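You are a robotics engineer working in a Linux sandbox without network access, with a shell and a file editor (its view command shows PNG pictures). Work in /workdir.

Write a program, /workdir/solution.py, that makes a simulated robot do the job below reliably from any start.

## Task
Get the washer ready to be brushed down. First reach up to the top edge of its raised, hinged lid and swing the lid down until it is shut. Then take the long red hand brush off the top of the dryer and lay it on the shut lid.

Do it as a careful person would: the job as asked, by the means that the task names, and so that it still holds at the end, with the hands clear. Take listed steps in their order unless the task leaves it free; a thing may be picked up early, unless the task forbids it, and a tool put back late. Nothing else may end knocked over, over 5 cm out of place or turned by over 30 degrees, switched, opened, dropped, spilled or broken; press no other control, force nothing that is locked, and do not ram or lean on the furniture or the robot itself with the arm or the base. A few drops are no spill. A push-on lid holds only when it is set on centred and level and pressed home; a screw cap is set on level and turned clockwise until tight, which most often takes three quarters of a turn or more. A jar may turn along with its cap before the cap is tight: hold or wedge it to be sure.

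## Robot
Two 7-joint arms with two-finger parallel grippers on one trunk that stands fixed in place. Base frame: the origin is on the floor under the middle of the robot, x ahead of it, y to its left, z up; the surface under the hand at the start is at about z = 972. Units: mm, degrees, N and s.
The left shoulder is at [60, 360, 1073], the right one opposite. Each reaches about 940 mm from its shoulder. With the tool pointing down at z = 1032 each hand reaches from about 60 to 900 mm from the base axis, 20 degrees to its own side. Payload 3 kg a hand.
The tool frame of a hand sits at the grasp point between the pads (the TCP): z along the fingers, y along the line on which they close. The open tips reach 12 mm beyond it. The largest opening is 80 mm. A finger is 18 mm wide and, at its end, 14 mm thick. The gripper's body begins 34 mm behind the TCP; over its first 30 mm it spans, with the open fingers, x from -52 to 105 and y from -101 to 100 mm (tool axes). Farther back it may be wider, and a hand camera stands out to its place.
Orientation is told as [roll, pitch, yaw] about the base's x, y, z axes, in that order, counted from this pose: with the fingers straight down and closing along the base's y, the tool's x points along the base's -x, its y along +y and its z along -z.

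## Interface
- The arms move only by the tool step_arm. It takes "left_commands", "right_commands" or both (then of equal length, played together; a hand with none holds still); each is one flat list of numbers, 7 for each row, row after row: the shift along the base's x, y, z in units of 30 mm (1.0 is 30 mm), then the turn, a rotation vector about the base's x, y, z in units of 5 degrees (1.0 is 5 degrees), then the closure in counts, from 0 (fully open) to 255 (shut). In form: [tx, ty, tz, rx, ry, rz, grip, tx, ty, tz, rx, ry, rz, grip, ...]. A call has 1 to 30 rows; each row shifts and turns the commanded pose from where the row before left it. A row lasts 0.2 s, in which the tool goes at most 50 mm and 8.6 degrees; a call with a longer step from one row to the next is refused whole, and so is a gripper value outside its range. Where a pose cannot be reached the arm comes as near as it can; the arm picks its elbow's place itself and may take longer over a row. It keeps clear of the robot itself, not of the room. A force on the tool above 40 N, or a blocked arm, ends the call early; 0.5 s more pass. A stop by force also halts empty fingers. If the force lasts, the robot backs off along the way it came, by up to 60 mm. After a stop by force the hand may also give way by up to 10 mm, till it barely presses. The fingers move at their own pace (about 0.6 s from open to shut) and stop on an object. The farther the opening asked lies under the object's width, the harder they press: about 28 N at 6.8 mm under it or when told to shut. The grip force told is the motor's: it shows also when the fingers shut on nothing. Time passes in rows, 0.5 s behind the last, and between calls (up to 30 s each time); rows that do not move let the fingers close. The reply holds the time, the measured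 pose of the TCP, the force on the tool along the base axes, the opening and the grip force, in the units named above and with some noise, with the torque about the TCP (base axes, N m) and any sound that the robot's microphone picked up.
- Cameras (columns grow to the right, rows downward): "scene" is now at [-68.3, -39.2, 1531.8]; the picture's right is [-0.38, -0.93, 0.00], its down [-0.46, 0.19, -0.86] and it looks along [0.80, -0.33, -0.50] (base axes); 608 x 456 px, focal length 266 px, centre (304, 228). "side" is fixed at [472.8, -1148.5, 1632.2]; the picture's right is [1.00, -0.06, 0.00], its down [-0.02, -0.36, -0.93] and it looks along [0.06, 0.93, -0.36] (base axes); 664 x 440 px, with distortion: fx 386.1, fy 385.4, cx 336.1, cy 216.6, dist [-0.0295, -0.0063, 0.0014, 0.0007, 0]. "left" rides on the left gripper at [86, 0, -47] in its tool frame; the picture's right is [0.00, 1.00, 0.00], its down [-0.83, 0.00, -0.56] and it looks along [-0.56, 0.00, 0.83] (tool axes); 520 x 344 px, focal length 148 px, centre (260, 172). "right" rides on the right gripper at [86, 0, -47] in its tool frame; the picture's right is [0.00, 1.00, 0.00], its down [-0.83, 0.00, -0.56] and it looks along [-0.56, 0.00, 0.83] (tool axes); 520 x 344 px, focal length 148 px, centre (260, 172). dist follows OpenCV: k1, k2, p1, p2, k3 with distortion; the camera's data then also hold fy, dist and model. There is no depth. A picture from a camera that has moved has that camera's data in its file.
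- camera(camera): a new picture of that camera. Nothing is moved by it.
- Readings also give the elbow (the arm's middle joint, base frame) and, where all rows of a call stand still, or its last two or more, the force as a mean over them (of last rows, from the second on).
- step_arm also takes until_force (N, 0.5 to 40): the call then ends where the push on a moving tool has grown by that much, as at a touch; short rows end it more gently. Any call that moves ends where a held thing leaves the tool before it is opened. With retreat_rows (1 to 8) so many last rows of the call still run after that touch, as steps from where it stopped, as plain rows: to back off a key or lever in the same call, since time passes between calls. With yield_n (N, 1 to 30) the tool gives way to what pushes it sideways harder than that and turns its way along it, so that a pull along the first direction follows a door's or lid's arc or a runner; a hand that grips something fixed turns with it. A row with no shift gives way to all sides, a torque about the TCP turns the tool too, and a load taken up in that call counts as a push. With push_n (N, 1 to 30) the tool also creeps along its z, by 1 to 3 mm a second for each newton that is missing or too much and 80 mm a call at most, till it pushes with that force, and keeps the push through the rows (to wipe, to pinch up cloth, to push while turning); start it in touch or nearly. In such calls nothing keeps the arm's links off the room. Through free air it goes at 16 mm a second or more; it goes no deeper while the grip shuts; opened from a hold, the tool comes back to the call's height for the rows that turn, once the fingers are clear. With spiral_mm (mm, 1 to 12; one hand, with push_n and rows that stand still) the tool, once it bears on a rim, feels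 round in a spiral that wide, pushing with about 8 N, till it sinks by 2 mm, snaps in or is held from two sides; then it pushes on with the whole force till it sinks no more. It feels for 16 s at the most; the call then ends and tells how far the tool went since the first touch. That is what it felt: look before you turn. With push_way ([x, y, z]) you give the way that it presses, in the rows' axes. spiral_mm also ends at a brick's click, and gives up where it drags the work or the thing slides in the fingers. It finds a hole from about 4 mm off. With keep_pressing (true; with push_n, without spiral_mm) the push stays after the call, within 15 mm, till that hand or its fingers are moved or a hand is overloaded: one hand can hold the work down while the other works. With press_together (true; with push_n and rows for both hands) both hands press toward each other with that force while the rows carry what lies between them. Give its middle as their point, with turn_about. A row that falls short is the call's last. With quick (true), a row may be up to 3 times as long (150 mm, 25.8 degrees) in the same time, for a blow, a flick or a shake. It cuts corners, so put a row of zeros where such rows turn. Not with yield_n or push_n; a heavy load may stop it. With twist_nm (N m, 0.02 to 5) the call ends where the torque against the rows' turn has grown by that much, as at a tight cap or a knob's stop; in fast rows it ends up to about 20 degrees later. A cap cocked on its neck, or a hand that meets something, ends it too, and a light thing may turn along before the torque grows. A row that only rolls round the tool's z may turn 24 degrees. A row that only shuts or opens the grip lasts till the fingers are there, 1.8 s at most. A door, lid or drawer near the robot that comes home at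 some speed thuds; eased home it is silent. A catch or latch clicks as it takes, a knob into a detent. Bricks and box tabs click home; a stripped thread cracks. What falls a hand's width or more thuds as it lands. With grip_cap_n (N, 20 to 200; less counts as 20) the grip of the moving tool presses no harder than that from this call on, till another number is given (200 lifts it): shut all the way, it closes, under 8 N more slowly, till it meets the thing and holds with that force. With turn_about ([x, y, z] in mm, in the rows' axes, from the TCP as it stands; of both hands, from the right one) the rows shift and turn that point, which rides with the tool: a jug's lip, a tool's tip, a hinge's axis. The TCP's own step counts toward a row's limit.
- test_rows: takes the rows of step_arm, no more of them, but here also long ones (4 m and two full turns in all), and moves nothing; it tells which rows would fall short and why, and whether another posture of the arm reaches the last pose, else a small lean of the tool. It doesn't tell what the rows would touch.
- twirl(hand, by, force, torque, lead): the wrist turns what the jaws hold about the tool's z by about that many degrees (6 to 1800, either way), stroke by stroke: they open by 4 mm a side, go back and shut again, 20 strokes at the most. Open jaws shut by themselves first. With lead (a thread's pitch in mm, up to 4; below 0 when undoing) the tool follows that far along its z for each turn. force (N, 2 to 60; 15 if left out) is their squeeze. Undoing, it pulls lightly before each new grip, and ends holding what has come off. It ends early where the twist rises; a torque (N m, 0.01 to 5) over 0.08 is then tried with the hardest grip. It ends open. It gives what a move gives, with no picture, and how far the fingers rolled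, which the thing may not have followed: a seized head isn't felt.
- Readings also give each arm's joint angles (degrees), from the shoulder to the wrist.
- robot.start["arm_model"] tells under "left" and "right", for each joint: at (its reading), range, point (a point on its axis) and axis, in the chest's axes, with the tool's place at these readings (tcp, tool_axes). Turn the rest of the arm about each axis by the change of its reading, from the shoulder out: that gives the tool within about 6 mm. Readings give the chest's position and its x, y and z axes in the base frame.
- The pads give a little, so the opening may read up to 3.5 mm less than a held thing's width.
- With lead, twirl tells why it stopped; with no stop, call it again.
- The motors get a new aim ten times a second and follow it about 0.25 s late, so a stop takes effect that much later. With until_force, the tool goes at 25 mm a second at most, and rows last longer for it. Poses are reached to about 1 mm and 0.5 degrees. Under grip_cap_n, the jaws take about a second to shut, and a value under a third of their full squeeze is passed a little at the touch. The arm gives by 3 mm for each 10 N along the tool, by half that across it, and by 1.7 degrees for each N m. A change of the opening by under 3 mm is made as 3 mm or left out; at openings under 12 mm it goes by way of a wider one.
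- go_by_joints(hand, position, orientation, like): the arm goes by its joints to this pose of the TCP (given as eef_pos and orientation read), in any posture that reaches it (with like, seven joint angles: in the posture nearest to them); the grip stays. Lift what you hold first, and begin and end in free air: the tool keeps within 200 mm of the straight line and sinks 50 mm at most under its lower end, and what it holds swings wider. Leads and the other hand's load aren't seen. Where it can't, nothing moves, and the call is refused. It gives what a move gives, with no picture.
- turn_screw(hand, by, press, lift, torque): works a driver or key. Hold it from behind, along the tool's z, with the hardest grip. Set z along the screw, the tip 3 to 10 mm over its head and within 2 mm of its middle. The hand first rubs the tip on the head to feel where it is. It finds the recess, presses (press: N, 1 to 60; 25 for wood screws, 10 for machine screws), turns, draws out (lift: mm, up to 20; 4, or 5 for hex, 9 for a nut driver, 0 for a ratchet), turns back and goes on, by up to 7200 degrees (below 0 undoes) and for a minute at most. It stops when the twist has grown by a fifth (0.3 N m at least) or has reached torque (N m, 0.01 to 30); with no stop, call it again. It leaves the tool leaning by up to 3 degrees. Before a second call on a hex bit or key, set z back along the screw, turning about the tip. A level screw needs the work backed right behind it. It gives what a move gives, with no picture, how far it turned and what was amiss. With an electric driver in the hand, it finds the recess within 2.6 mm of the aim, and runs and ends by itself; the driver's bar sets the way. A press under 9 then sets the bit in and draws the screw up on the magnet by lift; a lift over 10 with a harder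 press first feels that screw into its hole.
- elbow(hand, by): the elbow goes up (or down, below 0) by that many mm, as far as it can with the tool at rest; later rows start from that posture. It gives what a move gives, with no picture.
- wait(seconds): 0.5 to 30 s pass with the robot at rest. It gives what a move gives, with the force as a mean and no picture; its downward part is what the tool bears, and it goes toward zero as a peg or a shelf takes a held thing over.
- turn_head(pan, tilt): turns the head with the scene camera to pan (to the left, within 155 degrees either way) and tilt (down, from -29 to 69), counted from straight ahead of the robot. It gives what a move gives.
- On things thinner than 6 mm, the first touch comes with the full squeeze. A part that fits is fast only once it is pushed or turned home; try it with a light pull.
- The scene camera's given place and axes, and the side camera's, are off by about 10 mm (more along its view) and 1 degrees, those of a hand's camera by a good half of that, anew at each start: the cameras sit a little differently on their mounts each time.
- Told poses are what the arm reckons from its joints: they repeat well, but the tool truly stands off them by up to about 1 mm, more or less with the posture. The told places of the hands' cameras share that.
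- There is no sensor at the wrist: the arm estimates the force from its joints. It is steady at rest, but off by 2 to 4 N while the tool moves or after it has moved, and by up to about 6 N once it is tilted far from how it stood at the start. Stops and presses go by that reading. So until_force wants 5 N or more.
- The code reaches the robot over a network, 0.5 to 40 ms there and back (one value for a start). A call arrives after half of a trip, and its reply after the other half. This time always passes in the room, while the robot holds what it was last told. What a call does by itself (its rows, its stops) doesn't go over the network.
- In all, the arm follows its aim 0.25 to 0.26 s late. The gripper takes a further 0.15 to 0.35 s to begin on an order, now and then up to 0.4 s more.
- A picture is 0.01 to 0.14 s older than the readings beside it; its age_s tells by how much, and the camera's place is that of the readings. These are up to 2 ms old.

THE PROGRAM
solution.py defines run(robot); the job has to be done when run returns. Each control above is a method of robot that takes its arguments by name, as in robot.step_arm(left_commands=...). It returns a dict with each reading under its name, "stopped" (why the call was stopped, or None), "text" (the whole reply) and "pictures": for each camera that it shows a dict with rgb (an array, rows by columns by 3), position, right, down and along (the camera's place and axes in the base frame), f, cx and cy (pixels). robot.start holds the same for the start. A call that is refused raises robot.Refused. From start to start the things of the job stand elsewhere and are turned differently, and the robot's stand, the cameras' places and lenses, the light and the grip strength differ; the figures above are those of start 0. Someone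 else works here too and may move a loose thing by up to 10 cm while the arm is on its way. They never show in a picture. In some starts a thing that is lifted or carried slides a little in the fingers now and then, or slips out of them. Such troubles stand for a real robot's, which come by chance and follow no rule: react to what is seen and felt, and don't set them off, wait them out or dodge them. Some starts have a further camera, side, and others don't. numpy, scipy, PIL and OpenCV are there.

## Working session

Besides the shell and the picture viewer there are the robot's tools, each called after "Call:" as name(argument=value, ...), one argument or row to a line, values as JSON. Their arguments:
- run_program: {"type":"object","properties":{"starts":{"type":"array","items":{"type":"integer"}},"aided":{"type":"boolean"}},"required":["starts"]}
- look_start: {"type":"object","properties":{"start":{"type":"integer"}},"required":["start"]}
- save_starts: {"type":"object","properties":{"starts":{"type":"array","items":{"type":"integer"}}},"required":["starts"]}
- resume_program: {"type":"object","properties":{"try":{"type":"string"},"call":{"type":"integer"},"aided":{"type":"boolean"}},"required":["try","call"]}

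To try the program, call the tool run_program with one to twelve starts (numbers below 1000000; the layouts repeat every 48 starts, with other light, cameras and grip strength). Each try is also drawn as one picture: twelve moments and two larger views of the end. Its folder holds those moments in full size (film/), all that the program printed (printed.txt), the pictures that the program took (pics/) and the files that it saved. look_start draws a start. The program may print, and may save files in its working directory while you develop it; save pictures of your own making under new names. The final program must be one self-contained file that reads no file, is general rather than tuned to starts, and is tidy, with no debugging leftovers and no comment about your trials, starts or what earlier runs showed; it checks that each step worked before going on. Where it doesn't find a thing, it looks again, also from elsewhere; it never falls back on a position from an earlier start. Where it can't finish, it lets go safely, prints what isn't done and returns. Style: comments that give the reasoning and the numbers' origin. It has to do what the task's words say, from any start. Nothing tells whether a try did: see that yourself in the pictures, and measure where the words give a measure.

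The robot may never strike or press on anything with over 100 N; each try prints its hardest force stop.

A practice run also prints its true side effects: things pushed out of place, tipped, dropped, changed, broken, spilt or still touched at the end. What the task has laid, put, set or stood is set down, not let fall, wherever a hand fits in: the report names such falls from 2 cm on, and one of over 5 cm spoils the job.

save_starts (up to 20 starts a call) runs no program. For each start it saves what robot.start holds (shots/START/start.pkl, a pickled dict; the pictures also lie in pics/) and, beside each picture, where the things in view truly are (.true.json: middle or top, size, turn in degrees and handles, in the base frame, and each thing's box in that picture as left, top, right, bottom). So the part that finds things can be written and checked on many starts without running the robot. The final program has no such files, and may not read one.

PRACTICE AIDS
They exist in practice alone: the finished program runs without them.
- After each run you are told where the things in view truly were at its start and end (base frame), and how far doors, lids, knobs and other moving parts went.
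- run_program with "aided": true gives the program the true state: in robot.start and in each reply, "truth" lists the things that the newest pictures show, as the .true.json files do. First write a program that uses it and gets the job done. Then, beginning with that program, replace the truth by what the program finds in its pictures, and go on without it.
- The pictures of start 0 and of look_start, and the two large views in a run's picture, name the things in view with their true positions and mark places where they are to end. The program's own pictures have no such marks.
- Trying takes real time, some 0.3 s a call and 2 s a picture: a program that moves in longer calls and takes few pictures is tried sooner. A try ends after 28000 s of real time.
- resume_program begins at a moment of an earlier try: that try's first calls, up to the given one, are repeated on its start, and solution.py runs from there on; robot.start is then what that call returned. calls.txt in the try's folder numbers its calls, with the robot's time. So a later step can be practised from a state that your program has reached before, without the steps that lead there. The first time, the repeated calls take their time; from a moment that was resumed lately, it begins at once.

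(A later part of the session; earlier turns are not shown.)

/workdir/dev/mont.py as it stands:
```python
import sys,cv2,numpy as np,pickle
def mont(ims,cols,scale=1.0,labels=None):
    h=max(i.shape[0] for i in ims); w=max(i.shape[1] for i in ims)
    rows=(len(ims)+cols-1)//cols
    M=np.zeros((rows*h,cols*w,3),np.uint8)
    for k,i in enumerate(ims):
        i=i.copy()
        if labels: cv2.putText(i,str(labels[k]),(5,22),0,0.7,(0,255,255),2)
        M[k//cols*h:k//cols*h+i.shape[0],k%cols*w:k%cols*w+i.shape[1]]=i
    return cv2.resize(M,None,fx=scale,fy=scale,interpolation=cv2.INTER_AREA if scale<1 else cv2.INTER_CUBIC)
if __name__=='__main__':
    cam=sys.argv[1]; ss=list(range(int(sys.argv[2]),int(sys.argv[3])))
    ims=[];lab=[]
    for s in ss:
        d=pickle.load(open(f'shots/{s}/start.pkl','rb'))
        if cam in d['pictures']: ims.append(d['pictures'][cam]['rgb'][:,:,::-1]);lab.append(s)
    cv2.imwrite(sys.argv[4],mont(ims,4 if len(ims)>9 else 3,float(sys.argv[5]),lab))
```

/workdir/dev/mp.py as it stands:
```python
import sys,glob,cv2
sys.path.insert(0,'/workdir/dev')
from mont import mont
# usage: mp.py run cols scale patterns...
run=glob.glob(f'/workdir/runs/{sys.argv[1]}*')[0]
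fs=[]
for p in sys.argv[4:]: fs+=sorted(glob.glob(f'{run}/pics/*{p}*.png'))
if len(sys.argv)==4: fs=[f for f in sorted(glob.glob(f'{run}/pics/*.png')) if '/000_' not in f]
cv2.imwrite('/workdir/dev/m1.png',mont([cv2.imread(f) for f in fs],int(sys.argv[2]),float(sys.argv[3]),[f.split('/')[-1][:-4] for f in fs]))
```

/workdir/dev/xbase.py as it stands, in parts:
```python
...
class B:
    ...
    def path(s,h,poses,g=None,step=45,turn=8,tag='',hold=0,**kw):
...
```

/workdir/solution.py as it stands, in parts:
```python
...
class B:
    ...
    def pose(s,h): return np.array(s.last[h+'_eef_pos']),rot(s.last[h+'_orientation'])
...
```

```bash
cd /workdir; head -34 runs/007_start0/printed.txt | cut -c1-170; ls runs/007_start0/pics | grep png | tr '\n' ' '; python3 dev/mp.py 007 4 0.95 left
```

```text
 3.4 [639.1, 134.7, 1385.5] [60.3, 0.2, -89.8] F [3.0, 0.5, -3.5] w 79.9 0.2 q [ 13. -13.   9. 109. -37.  31. -44.] None []
 5.6 [789.3, 134.3, 1380.2] [59.7, 0.1, -90.2] F [2.5, 0.5, -0.8] w 79.9 0.1 q [ 12.  14.   8.  79. -34.  33. -52.] None []
   lid 92.0
down 7.9 [788.6, 134.9, 1364.3] [60.1, -0.4, -90.4] F [2.5, -0.9, -1.0] w 79.9 0.0 q [ 12.  13.   8.  82. -35.  30. -50.] stopped in row 9 (left hand): the force on the t
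contact [-0.6 -0.1  4.1]
   lid 91.8
89 9.5 [766.7, 135.2, 1364.5] [60.6, 0.1, -89.5] F [3.4, -1.3, 8.5] w 79.9 0.3 q [ 12.   9.   7.  88. -38.  30. -47.] None []
   lid 88.7
86 11.1 [747.7, 134.8, 1349.1] [59.2, 0.0, -90.0] F [1.2, 0.2, -2.5] w 79.9 0.1 q [ 12.   6.   7.  93. -38.  28. -46.] None []
   lid 85.1
82 12.8 [716.4, 135.0, 1354.0] [59.9, -0.2, -90.1] F [-0.3, -0.3, -1.6] w 79.9 0.1 q [ 12.   0.   8. 100. -39.  27. -44.] None []
   lid 77.6
78 14.6 [713.4, 134.8, 1389.8] [57.0, 0.2, -90.1] F [1.0, -0.2, -2.1] w 79.9 0.1 q [ 13.   0.   8.  93. -32.  35. -52.] None []
   lid 77.8
72 16.5 [681.1, 134.6, 1385.3] [45.4, 0.0, -90.2] F [-0.1, -0.9, 0.1] w 79.9 0.1 q [ 14.  -2.   9.  91. -21.  50. -59.] None []
   lid 71.9
66 18.3 [647.5, 135.3, 1369.2] [35.0, 0.0, -90.0] F [-0.2, -1.8, -4.2] w 79.9 0.0 q [ 14.  -3.  10.  90. -15.  61. -62.] None []
   lid 65.8
60 20.0 [614.8, 135.3, 1350.1] [29.9, 0.2, -89.9] F [-1.6, 0.2, -4.5] w 79.9 0.3 q [ 15.  -7.  10.  95. -12.  65. -63.] None []
   lid 60.0
op 21.2 [605.2, 134.7, 1345.4] [29.8, -0.3, -90.0] F [-2.1, 1.1, -3.6] w 60.4 1.7 q [ 15.  -9.  10.  98. -12.  64. -62.] None []
op 22.3 [596.1, 134.5, 1340.3] [30.1, 0.2, -90.1] F [0.2, -1.4, -1.9] w 41.2 1.9 q [ 15. -10.  10. 100. -12.  63. -62.] None []
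op 23.7 [589.9, 134.7, 1336.9] [30.1, 0.2, -89.7] F [-3.7, -0.5, -1.3] w 25.7 2.0 q [ 15. -12.  10. 102. -12.  63. -61.] None []
shut 25.0 [585.6, 135.1, 1333.7] [30.0, -0.2, -90.0] F [-2.4, -0.7, -1.4] w 14.9 28.1 q [ 15. -12.  10. 103. -12.  62. -62.] None []
   lid 59.9
op 26.0 [589.3, 135.1, 1336.1] [30.0, -0.2, -90.1] F [-1.5, -0.4, -4.9] w 25.7 2.3 q [ 15. -12.  10. 102. -12.  62. -62.] None []
op 27.1 [596.7, 135.2, 1340.4] [29.9, -0.3, -90.1] F [-4.6, 0.7, -1.5] w 40.6 2.3 q [ 15. -10.  10. 100. -12.  63. -62.] None []
op 28.3 [605.4, 135.0, 1344.1] [30.0, 0.2, -90.1] F [-4.8, -0.9, -2.3] w 61.4 2.4 q [ 15.  -9.  10.  98. -12.  64. -62.] None []
op 29.4 [613.9, 135.4, 1349.0] [29.9, 0.2, -90.0] F [-3.4, 0.1, -3.7] w 79.9 0.1 q [ 15.  -7.  10.  95. -12.  65. -63.] None []
50 31.5 [556.0, 134.9, 1310.0] [33.0, 0.1, -89.9] F [-1.6, 0.6, -5.1] w 79.9 0.4 q [ 16. -19.  11. 114. -13.  55. -58.] None []
   lid 49.9
40 33.7 [507.1, 134.7, 1260.6] [33.0, 0.1, -89.9] F [-0.3, 0.2, -4.5] w 79.9 0.1 q [ 17. -27.  12. 128. -13.  50. -55.] None []
   lid 39.9
30 35.8 [466.5, 135.3, 1201.8] [33.0, 0.0, -89.9] F [-2.4, -1.6, -5.4] w 79.9 0.0 q [ 18. -33.  13. 141. -14.  44. -51.] None []
000_left.png 000_right.png 000_scene.png 000_side.png 001_scene.png 003_left.png 004_side.png 007_left.png 008_side.png 010_left.png 011_side.png 013_side.png 016_side.png 018_side.png 020_left.png 023_left.png 025_left.png 027_left.png 033_left.png 034_side.png 041_side.png 044_side.png 046_side.png 048_side.png 051_side.png 053_side.png 055_side.png 056_left.png 058_side.png 061_side.png 063_side.png 065_side.png 067_side.png 069_side.png 070_left.png 073_side.png 
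```

View /workdir/dev/m1.png

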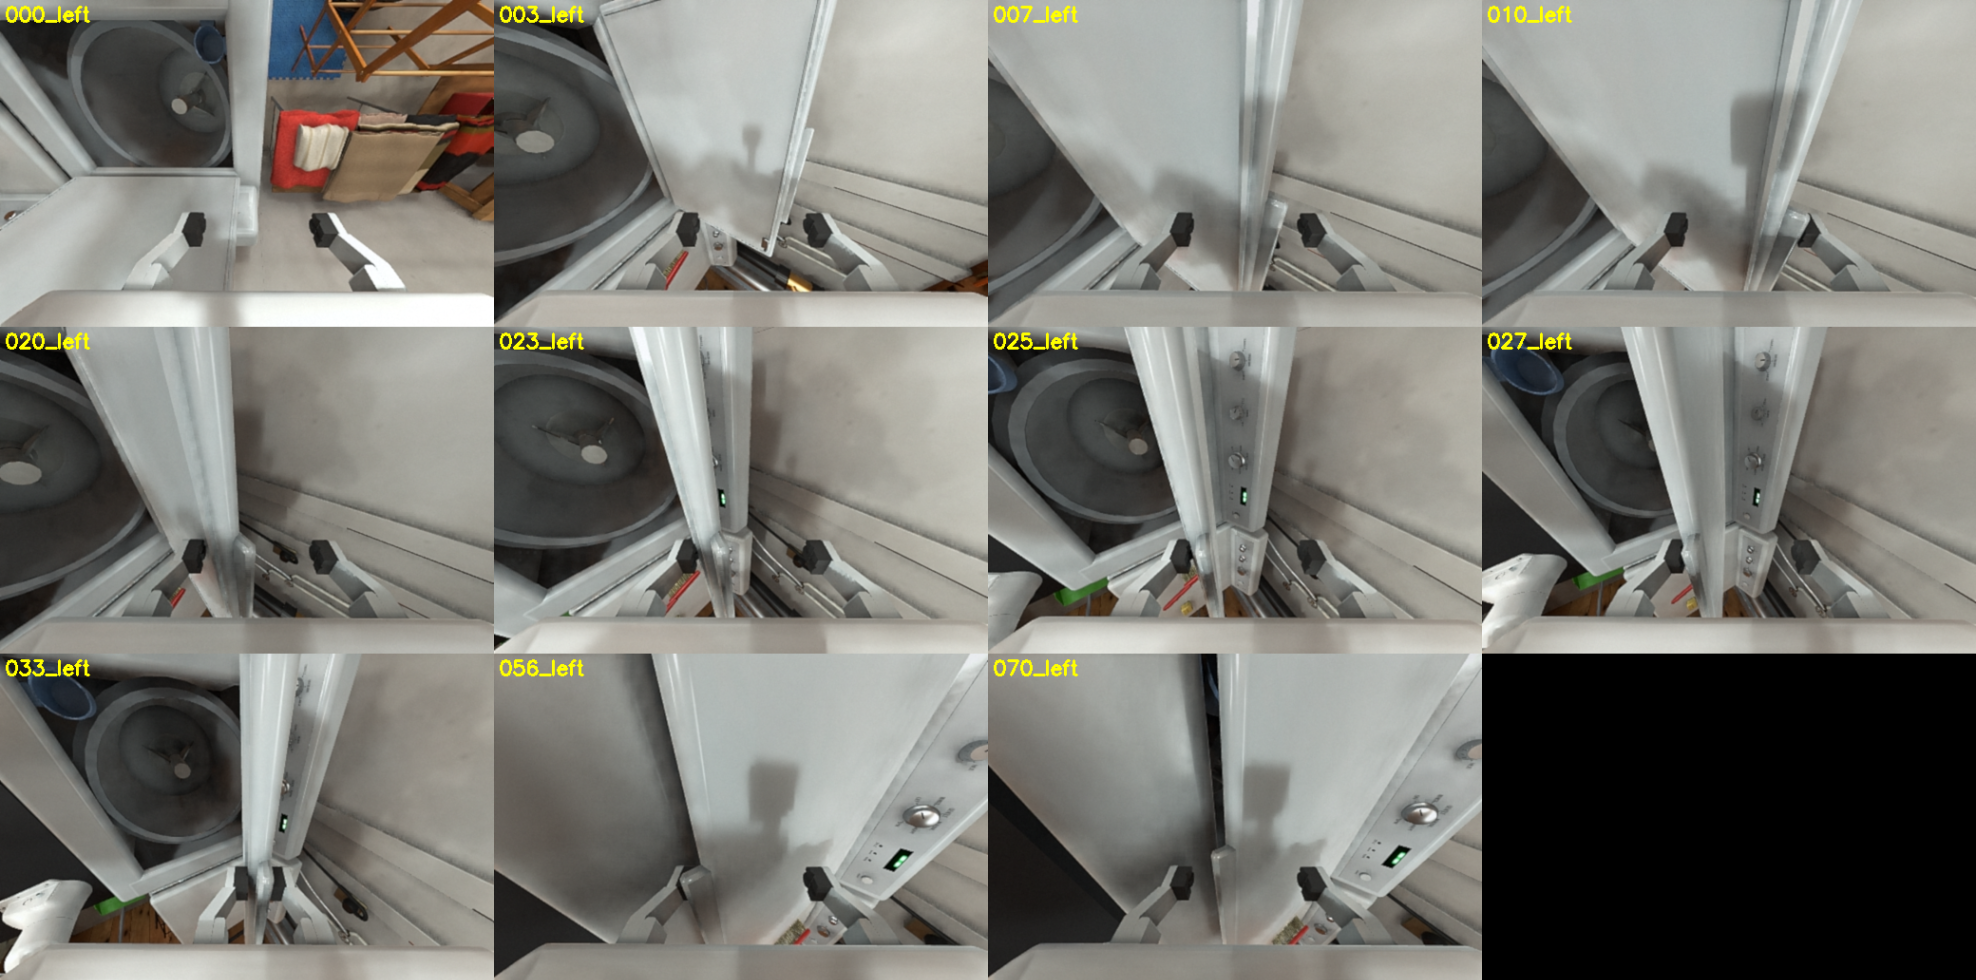

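```bash
cd /workdir; python3 - <<'E'
import sys,pickle,cv2,numpy as np
sys.path.insert(0,'dev')
from mont import mont
ims=[];lab=[]
for s in (0,2,4,5,9,10,14,20):
    d=pickle.load(open(f'shots/{s}/start.pkl','rb'))
    for c in('left','right'):
        ims.append(cv2.resize(d['pictures'][c]['rgb'][205:290,150:375,::-1],None,fx=2,fy=2,interpolation=cv2.INTER_CUBIC));lab.append(f'{s}{c[0]}')
A=mont(ims,4,1,lab)
im=cv2.imread('runs/004_start0/pics/014_left.png')
B=cv2.resize(im[110:290,40:490],None,fx=4,fy=4,interpolation=cv2.INTER_CUBIC)
cv2.imwrite('dev/m1.png',np.vstack([A,B]))
E
```

```text
(no output)
```

View /workdir/dev/m1.png

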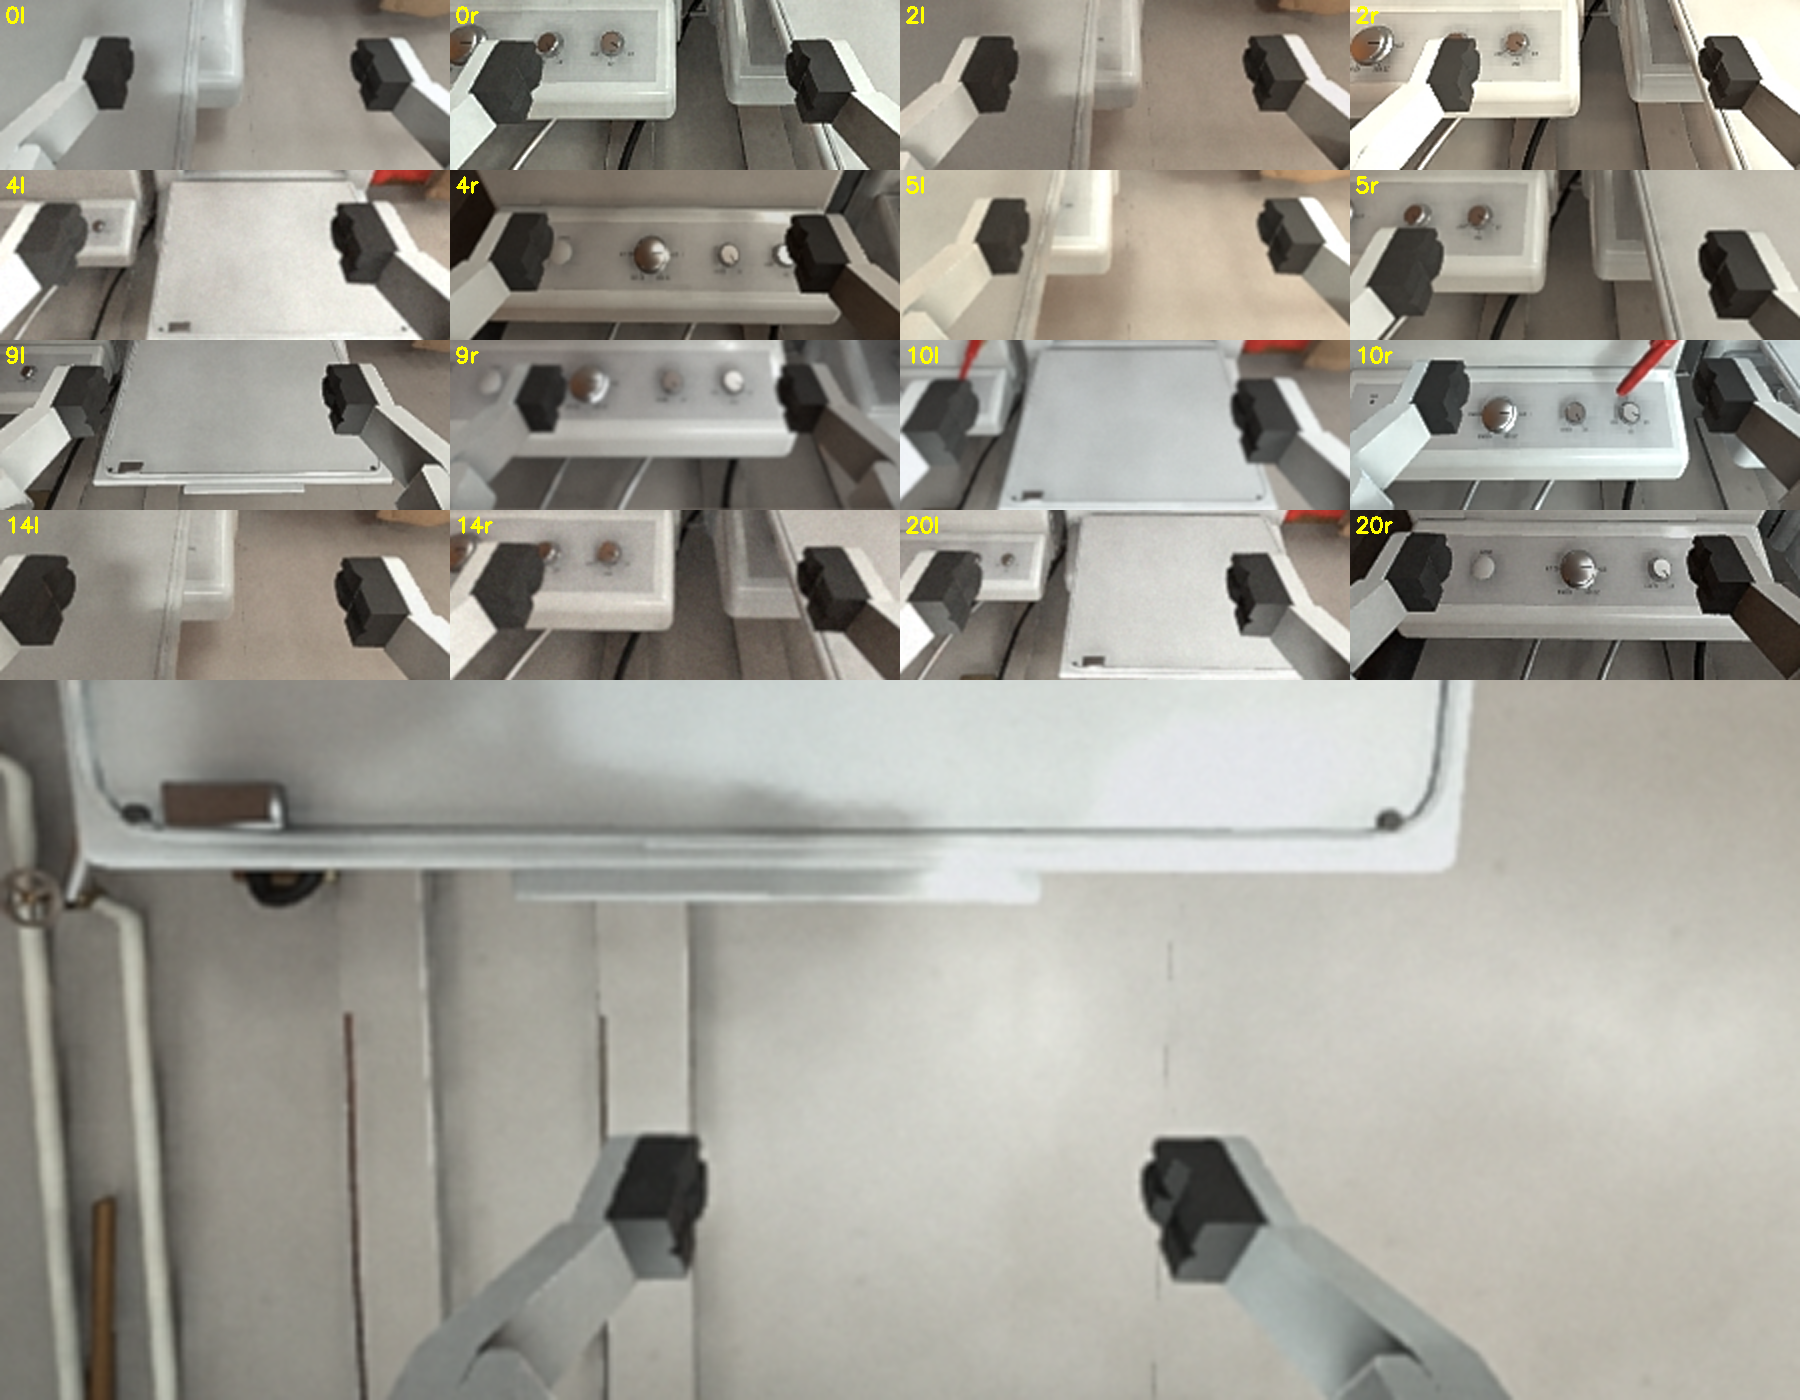

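```bash
cd /workdir; cat > dev/rect.py <<'E'
import sys,pickle,cv2,numpy as np,json
def proj(c,P):
    d=P-np.array(c['position']);z=d@np.array(c['along']);x=d@np.array(c['right'])/z;y=d@np.array(c['down'])/z
    if 'dist' in c:
        k1,k2,p1,p2,k3=c['dist'];r2=x*x+y*y;s=1+k1*r2+k2*r2*r2
        x,y=x*s+2*p1*x*y+p2*(r2+2*x*x),y*s+p1*(r2+2*y*y)+2*p2*x*y
    return np.stack([c['cx']+c['f']*x,c['cy']+c.get('fy',c['f'])*y],-1)
def load(f):
    c=json.load(open(f[:-4]+'.json'));c['rgb']=cv2.imread(f)[:,:,::-1];return c
def rect(c,o,u,v,ur,vr,k=3,grid=20):
    a,b=np.meshgrid(np.arange(ur[0],ur[1],1/k),np.arange(vr[1],vr[0],-1/k))
    q=proj(c,np.array(o)+a[...,None]*np.array(u)+b[...,None]*np.array(v)).astype(np.float32)-0.5
    im=cv2.remap(np.ascontiguousarray(c['rgb'][:,:,::-1]),q[...,0],q[...,1],cv2.INTER_CUBIC);o=im.copy()
    for x in range(int(np.ceil(ur[0]/grid))*grid,ur[1],grid):
        X=int((x-ur[0])*k);cv2.line(o,(X,0),(X,9999),(0,255,0),1);cv2.putText(im,str(x),(X+2,12),0,.4,(255,0,0),1)
    for y in range(int(np.ceil(vr[0]/grid))*grid,vr[1],grid):
        Y=int((vr[1]-y)*k);cv2.line(o,(0,Y),(9999,Y),(0,255,0),1);cv2.putText(im,str(y),(2,Y-2),0,.4,(255,0,0),1)
    return cv2.addWeighted(im,.75,o,.25,0)
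E
python3 - <<'E'
import sys;sys.path.insert(0,'/workdir/dev')
from rect import *
from mont import mont
ims=[]
for s in (7,4):
    d=pickle.load(open(f'/workdir/shots/{s}/start.pkl','rb'))
    ims.append(rect(d['pictures']['side'],d['left_eef_pos'],[-1,0,0],[0,0,1],(-90,150),(-40,140),3.5))
    print(d['left_joint angles'],d['pictures']['side']['position'])
A=mont(ims,2)
c=load('/workdir/runs/006_start0/pics/126_right.png');print(c['position'])
u=[np.cos(np.radians(18)),np.sin(np.radians(18)),0]
c2=load('/workdir/runs/006_start0/pics/124_right.png');print(c2['position'])
c3=load('/workdir/runs/005_start0/pics/000_side.png')
B=mont([rect(x,[607,-532,972],u,[0,0,1],(-160,160),(-20,120),2.62) for x in (c,c3)]+[rect(x,[607,-532,1040],u,[-u[1],u[0],0],(-160,160),(-70,70),2.62) for x in (c2,load('/workdir/runs/006_start0/pics/120_right.png'))],2)
cv2.imwrite('/workdir/dev/m1.png',np.vstack([A[:,:B.shape[1]],B]))
E
```

```text
[25.3, -9.5, 7.0, 40.5, 2.3, 148.9, 34.2] [ 287.2  933.2 1567.2]
[28.7, -9.9, 4.7, 41.3, 1.6, 148.6, 34.5] [ 166.3  858.9 1739.4]
[630.6, -611.6, 1099.4]
[666.2, -601.8, 1166.9]
```

View /workdir/dev/m1.png

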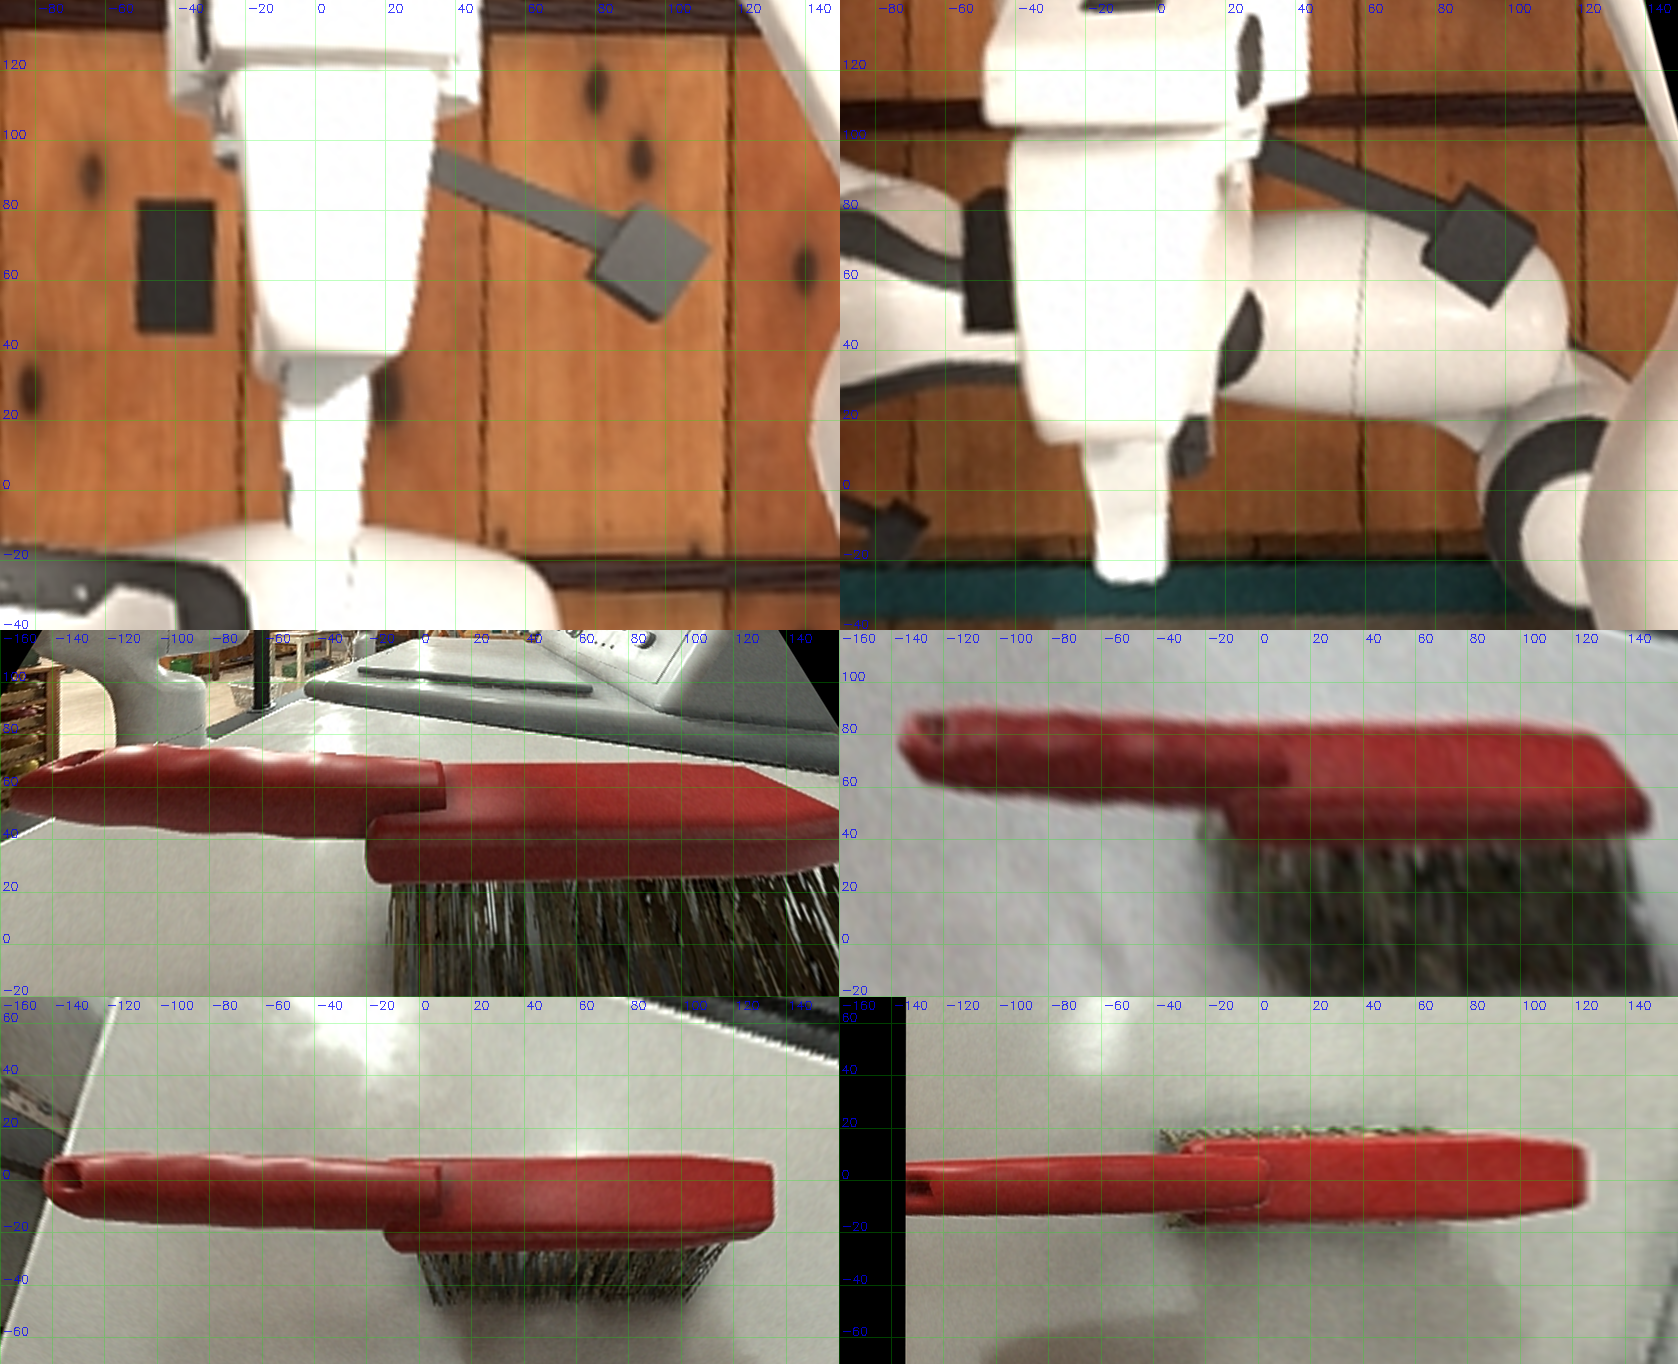

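```bash
cd /workdir; cat > dev/p1_motion.py <<'E'
import itertools

import cv2
import numpy as np
from scipy.optimize import least_squares, minimize
from scipy.spatial.transform import Rotation

X, Y, Z = np.eye(3)


class GiveUp(Exception):
    """A step cannot be finished; the message says what is not done."""


def turn(axis, degrees):
    return Rotation.from_rotvec(np.asarray(axis, float) * degrees, degrees=True).as_matrix()


def turn_between(first, second):
    """Rotation vector in degrees, base axes, that takes one attitude to the other."""
    return Rotation.from_matrix(second @ first.T).as_rotvec(degrees=True)


def unit(vector):
    return vector / np.linalg.norm(vector)


# ------------------------------------------------------------------------------- the arms

DOWN = np.diag([-1.0, 1.0, -1.0])  # tool axes at orientation [0, 0, 0]
OPEN = 80.0                        # largest opening
TIP = 12.0                         # the finger tips reach this far beyond the TCP
JOINT_MARGIN = 6.0                 # degrees kept from the joints' limits when planning


class Arm:
    """One arm: its readings, its kinematics and straight moves through given poses."""

    def __init__(self, robot, name):
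        self.robot, self.name = robot, name
        self.reply = robot.start
        self.opening = OPEN
        self.aim = (self.position, self.attitude)
        model = robot.start["arm_model"][name]
        chest, axes = np.array(robot.start["chest position"]), np.array(robot.start["chest axes"])
        self.zero = np.array(model["at"])
        self.limits = np.array(model["range"])
        self.points = chest + np.array(model["point"]) @ axes
        self.axes = np.array([unit(axis) for axis in np.array(model["axis"]) @ axes])
        self.tool = (chest + np.array(model["tcp"]) @ axes, (np.array(model["tool_axes"]) @ axes).T)
        self.shoulder = self.points[0]

    @property
    def position(self):
        return np.array(self.reply[self.name + "_eef_pos"], float)

    @property
    def attitude(self):
        angles = self.reply[self.name + "_orientation"]
        return Rotation.from_euler("xyz", angles, degrees=True).as_matrix() @ DOWN

    @property
    def width(self):
        return self.reply[self.name + "_grip_width"]

    @property
    def joints(self):
        return np.array(self.reply[self.name + "_joint angles"], float)

    def forward(self, joints):
        """TCP, tool axes and Jacobian (per radian) at these joint angles."""
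        turns = Rotation.from_rotvec(self.axes * (joints - self.zero)[:, None], degrees=True)
        total, shift, points, axes = np.eye(3), np.zeros(3), [], []
        for point, axis, step in zip(self.points, self.axes, turns.as_matrix()):
            points.append(total @ point + shift)
            axes.append(total @ axis)
            shift = shift + total @ (point - step @ point)
            total = total @ step
        tcp, axes = total @ self.tool[0] + shift, np.array(axes)
        return tcp, total @ self.tool[1], np.hstack([np.cross(axes, tcp - points), axes]).T

    def solve(self, position, attitude, seed):
        """Joint angles near the seed that reach the pose with some room to spare, or None."""
        low, high = self.limits[:, 0] + JOINT_MARGIN, self.limits[:, 1] - JOINT_MARGIN
        low[3] = 42.0  # the elbow is straight at 27 degrees; 15 more leave some 6 mm of reach
        weight = np.array([1, 1, 1, 300, 300, 300.0])  # a radian counts as 300 mm
        joints = np.clip(seed, low, high)
        for _ in range(40):
            tcp, axes, jacobian = self.forward(joints)
            error = weight * np.r_[position - tcp, np.radians(turn_between(axes, attitude))]
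            if np.linalg.norm(error) < 1:
                return joints
            jacobian = weight[:, None] * jacobian
            for _ in range(2):  # the second pass leaves out joints that push against a limit
                step = np.degrees(jacobian.T @ np.linalg.solve(jacobian @ jacobian.T + 200 * np.eye(6), error))
                jacobian[:, ((joints <= low) & (step < 0)) | ((joints >= high) & (step > 0))] = 0
            if np.abs(step).max() < 0.02:
                break
            joints = np.clip(joints + step * min(1, 20 / np.abs(step).max()), low, high)
        return None

    def posture(self, position, attitude):
        """The plain elbow-up posture for a pose, or None where it is out of reach."""
        offset = position - 200 * attitude[:, 2] - self.shoulder  # about where the wrist is
        heading = np.degrees(np.arctan2(offset[1], offset[0]))
        seed = np.array([heading * self.axes[0][2], 0, 0, 90, 0, 70, 0])
        _, axes, jacobian = self.forward(seed)
        roll = Rotation.from_matrix(attitude @ axes.T).as_quat()
        twist = 2 * np.degrees(np.arctan2(roll[:3] @ jacobian[3:, 6], roll[3]))
        middle = self.limits[6].mean()
        seed[6] = middle + (twist - middle + 180) % 360 - 180
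        joints = self.solve(position, attitude, seed)
        # Postures that the solver twists far out of the arm's upright plane are not wanted.
        return joints if joints is not None and abs(joints[2]) < 45 and abs(joints[4]) < 75 else None

    def swing_to(self, position, attitude):
        """Go by the joints through free air, so that the posture on arrival is known."""
        joints = self.posture(position, attitude)
        if joints is None:
            raise GiveUp(f"the {self.name} arm does not reach {np.round(position)}")
        angles = Rotation.from_matrix(attitude @ DOWN).as_euler("xyz", degrees=True)
        self.reply = self.robot.go_by_joints(hand=self.name, position=position.tolist(),
                                             orientation=angles.tolist(), like=joints.tolist())
        self.aim = (position, attitude)
        if np.linalg.norm(self.position - position) > 15:
            raise GiveUp(f"the {self.name} arm was stopped on its way: {self.reply['stopped']}")

    def move(self, *poses, speed=150.0, spin=30.0, rest=0, loaded=False, **options):
        """Go straight through (position, attitude[, opening]) poses at mm/s and degrees/s.

        Rows count from the commanded pose. In free air that is the measured one; under load
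        the arm gives way, so loaded moves go on from the last aim. Returns why it was stopped.
        """
        here, facing = self.aim if loaded else (self.position, self.attitude)
        rows = []
        for position, attitude, *opening in poses:
            shift, twist = position - here, turn_between(facing, attitude)
            seconds = max(np.linalg.norm(shift) / speed, np.linalg.norm(twist) / spin)
            count = max(1, int(np.ceil(seconds / 0.2)))  # a row lasts 0.2 s
            last = opening[0] if opening else self.opening
            for gap in np.linspace(self.opening, last, count + 1)[1:]:
                rows.append([*(shift / count / 30), *(twist / count / 5), round(255 * (1 - gap / OPEN))])
            here, facing, self.opening = position, attitude, last
        rows += [[0] * 6 + [round(255 * (1 - self.opening / OPEN))]] * rest
        self.aim = (here, facing)
        for first in range(0, len(rows), 30):
            commands = [float(value) for row in rows[first:first + 30] for value in row]
            self.reply = self.robot.step_arm(**{self.name + "_commands": commands}, **options)
            if self.reply["stopped"]:
                self.aim = (self.position, self.attitude)
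                return self.reply["stopped"]
        return None

    def shift(self, offset, **options):
        return self.move((self.position + offset, self.attitude), **options)

    def set_opening(self, opening, **options):
        """Work the fingers with the tool at rest; the row lasts until they are there."""
        self.move((*self.aim, opening), loaded=True, rest=1, **options)
E
cat > dev/x.py <<'E'
import pickle
def run(robot):
    T={t['name']:t for t in robot.start['truth']}
    H=np.array(T['washer lid']['pivot']);B=T['hand brush']
    L,Rr=Arm(robot,'left'),Arm(robot,'right')
    data={'truth':T,'views':[],'start':{k:v for k,v in robot.start.items()}}
    def snap(arm,tag,cam=None):
        r=robot.camera(camera=cam or arm.name);arm.reply=r
        data['views'].append(dict(tag=tag,cam=cam or arm.name,pic=r['pictures'][cam or arm.name],p=arm.position,R=arm.attitude,q=arm.joints))
        print(tag,r['clock'],arm.position-H,arm.joints)
    def see(arm,tag,p,R):
        try: arm.swing_to(p,R);snap(arm,tag)
        except (GiveUp,robot.Refused) as e: print(tag,'FAIL',e)
    see(L,'over',H+[-250,60,290],DOWN)
    see(L,'over90',H+[-220,100,260],turn(Z,-90)@DOWN)
    see(L,'face',H+[-170,40,380],turn(Y,-60)@DOWN)
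    see(L,'face2',H+[-280,-60,400],turn(Y,-40)@DOWN)
    see(L,'pre',H+[-150,85,400],turn(Y,-60)@turn(Z,-90)@DOWN)
    see(L,'face180',H+[-230,40,330],turn(Y,-80)@turn(Z,-170)@DOWN)
    r=robot.test_rows(left_commands=[5,0,0,0,0,0,0,10,0,0,0,0,0,0]);print({k:v for k,v in r.items() if k!='arm_model'})
    c=np.array(B['centre']);c[2]=0
    see(Rr,'b0',c+[-60,0,1200],DOWN)
    see(Rr,'b90',c+[-60,0,1200],turn(Z,90)@DOWN)
    see(Rr,'b-80',c+[-60,0,1200],turn(Z,-80)@DOWN)
    y=(B['yaw']+45)%180-45
    see(Rr,'balong',c+[-20,0,1130],turn(Z,y)@turn(Y,-10)@DOWN)
    pickle.dump(data,open('data.pkl','wb'))
E
cat dev/p1_motion.py dev/x.py > solution.py; python3 - <<'E'
import pickle,time,numpy as np,sys
sys.path.insert(0,'/workdir')
from solution import *
class Rb: start=pickle.load(open('/workdir/shots/4/start.pkl','rb'))
L=Arm(Rb,'left');R=Arm(Rb,'right')
np.set_printoptions(precision=0,suppress=True,linewidth=200)
t=time.time()
for H in ([788,0,984],[888,350,984],[788,250,984],[838,400,984]):
    H=np.array(H,float)
    for p,A in (([-250,60,290],DOWN),([-220,100,260],turn(Z,-90)@DOWN),([-170,40,380],turn(Y,-60)@DOWN),([-150,85,400],turn(Y,-60)@turn(Z,-90)@DOWN),([2,85,400],turn(Y,-60)@turn(Z,-90)@DOWN),([-230,40,330],turn(Y,-80)@turn(Z,-170)@DOWN),([-380,85,35],turn(Y,-33)@turn(Z,-90)@DOWN),([-380,-85,35],turn(Y,-33)@turn(Z,-90)@DOWN)):
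        print(H,p,L.posture(H+p,A))
for y in range(-180,180,45): print(y,R.posture(np.array([700,-500,1030.]),turn(Z,y)@DOWN))
print(time.time()-t)
E
```

```text
[788.   0. 984.] [-250, 60, 290] [32.  2.  0. 86.  0. 92. 32.]
[788.   0. 984.] [-220, 100, 260] [ 27.   2.   0.  90.   0.  87. -63.]
[788.   0. 984.] [-170, 40, 380] [ 33.  -7.   1. 105. -50.  39.  61.]
[788.   0. 984.] [-150, 85, 400] [ 27.  -9.   1. 104. -44.  36. -36.]
[788.   0. 984.] [2, 85, 400] [ 26.  18.  -5.  72. -32.  36. -50.]
[788.   0. 984.] [-230, 40, 330] None
[788.   0. 984.] [-380, 85, 35] [ 30. -22.  10. 157. -44.  25. -13.]
[788.   0. 984.] [-380, -85, 35] [ 54.   1.   2. 131. -47.  38.   2.]
[888. 350. 984.] [-250, 60, 290] [-5.  5.  0. 82.  0. 93. -5.]
[888. 350. 984.] [-220, 100, 260] [ -8.  11.   0.  79.   0.  90. -98.]
[888. 350. 984.] [-170, 40, 380] [ -2.  -7.  -0. 110.   7.  17.  -8.]
[888. 350. 984.] [-150, 85, 400] [  -6.   -3.   -0.  102.   15.   22. -107.]
[888. 350. 984.] [2, 85, 400] [ -7.  31.   2.  55.   7.  35. -99.]
[888. 350. 984.] [-230, 40, 330] [  24.  -14.  -24.  135.    5.  -22. -180.]
[888. 350. 984.] [-380, 85, 35] [   0.  -21.   -8.  162.   16.    6. -114.]
[888. 350. 984.] [-380, -85, 35] [  0. -20.  10. 161. -21.   7. -60.]
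[788. 250. 984.] [-250, 60, 290] [  6. -13.   0. 103.   0.  90.   6.]
[788. 250. 984.] [-220, 100, 260] [  1.  -9.   0. 104.   0.  86. -89.]
[788. 250. 984.] [-170, 40, 380] [  4. -24.   3. 126. -15.  19.  18.]
[788. 250. 984.] [-150, 85, 400] [  2. -21.   1. 121.  -5.  20. -84.]
[788. 250. 984.] [2, 85, 400] [  2.   6.  -0.  91.  -4.  23. -85.]
[788. 250. 984.] [-230, 40, 330] [ -24.  -35.   23.  150.  -21.  -20. -138.]
[788. 250. 984.] [-380, 85, 35] None
[788. 250. 984.] [-380, -85, 35] [ 20. -32.  10. 167. -34.  19. -30.]
[838. 400. 984.] [-250, 60, 290] [-11.  -3.   0.  92.   0.  91. -11.]
[838. 400. 984.] [-220, 100, 260] [ -14.    3.    0.   89.    0.   88. -104.]
[838. 400. 984.] [-170, 40, 380] [ -4. -15.  -2. 118.  18.  18. -21.]
[838. 400. 984.] [-150, 85, 400] [ -10.  -10.   -2.  109.   24.   23. -119.]
[838. 400. 984.] [2, 85, 400] [ -12.   19.    3.   73.   15.   30. -109.]
[838. 400. 984.] [-230, 40, 330] [  37.  -28.  -35.  142.   19.  -21. -203.]
[838. 400. 984.] [-380, 85, 35] [  -7.  -29.  -10.  167.   24.   10. -129.]
[838. 400. 984.] [-380, -85, 35] [ 20. -32. -22. 168. -49.  13. -47.]
-180 [ -12.   21.   -0.   97.   -0.   63. -192.]
-135 [ 21.  25. -39.  96.  17.  64. 112.]
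-90 [-12.  20.  -0.  97.  -0.  63.  78.]
-45 [-12.  20.  -0.  97.  -0.  63.  33.]
0 [-12.  20.  -0.  97.  -0.  63. -12.]
45 [-12.  20.  -0.  97.  -0.  63. -57.]
90 [ -12.   21.   -0.   97.   -0.   63. -102.]
135 [ -12.   21.   -0.   97.   -0.   63. -147.]
0.060358524322509766
```

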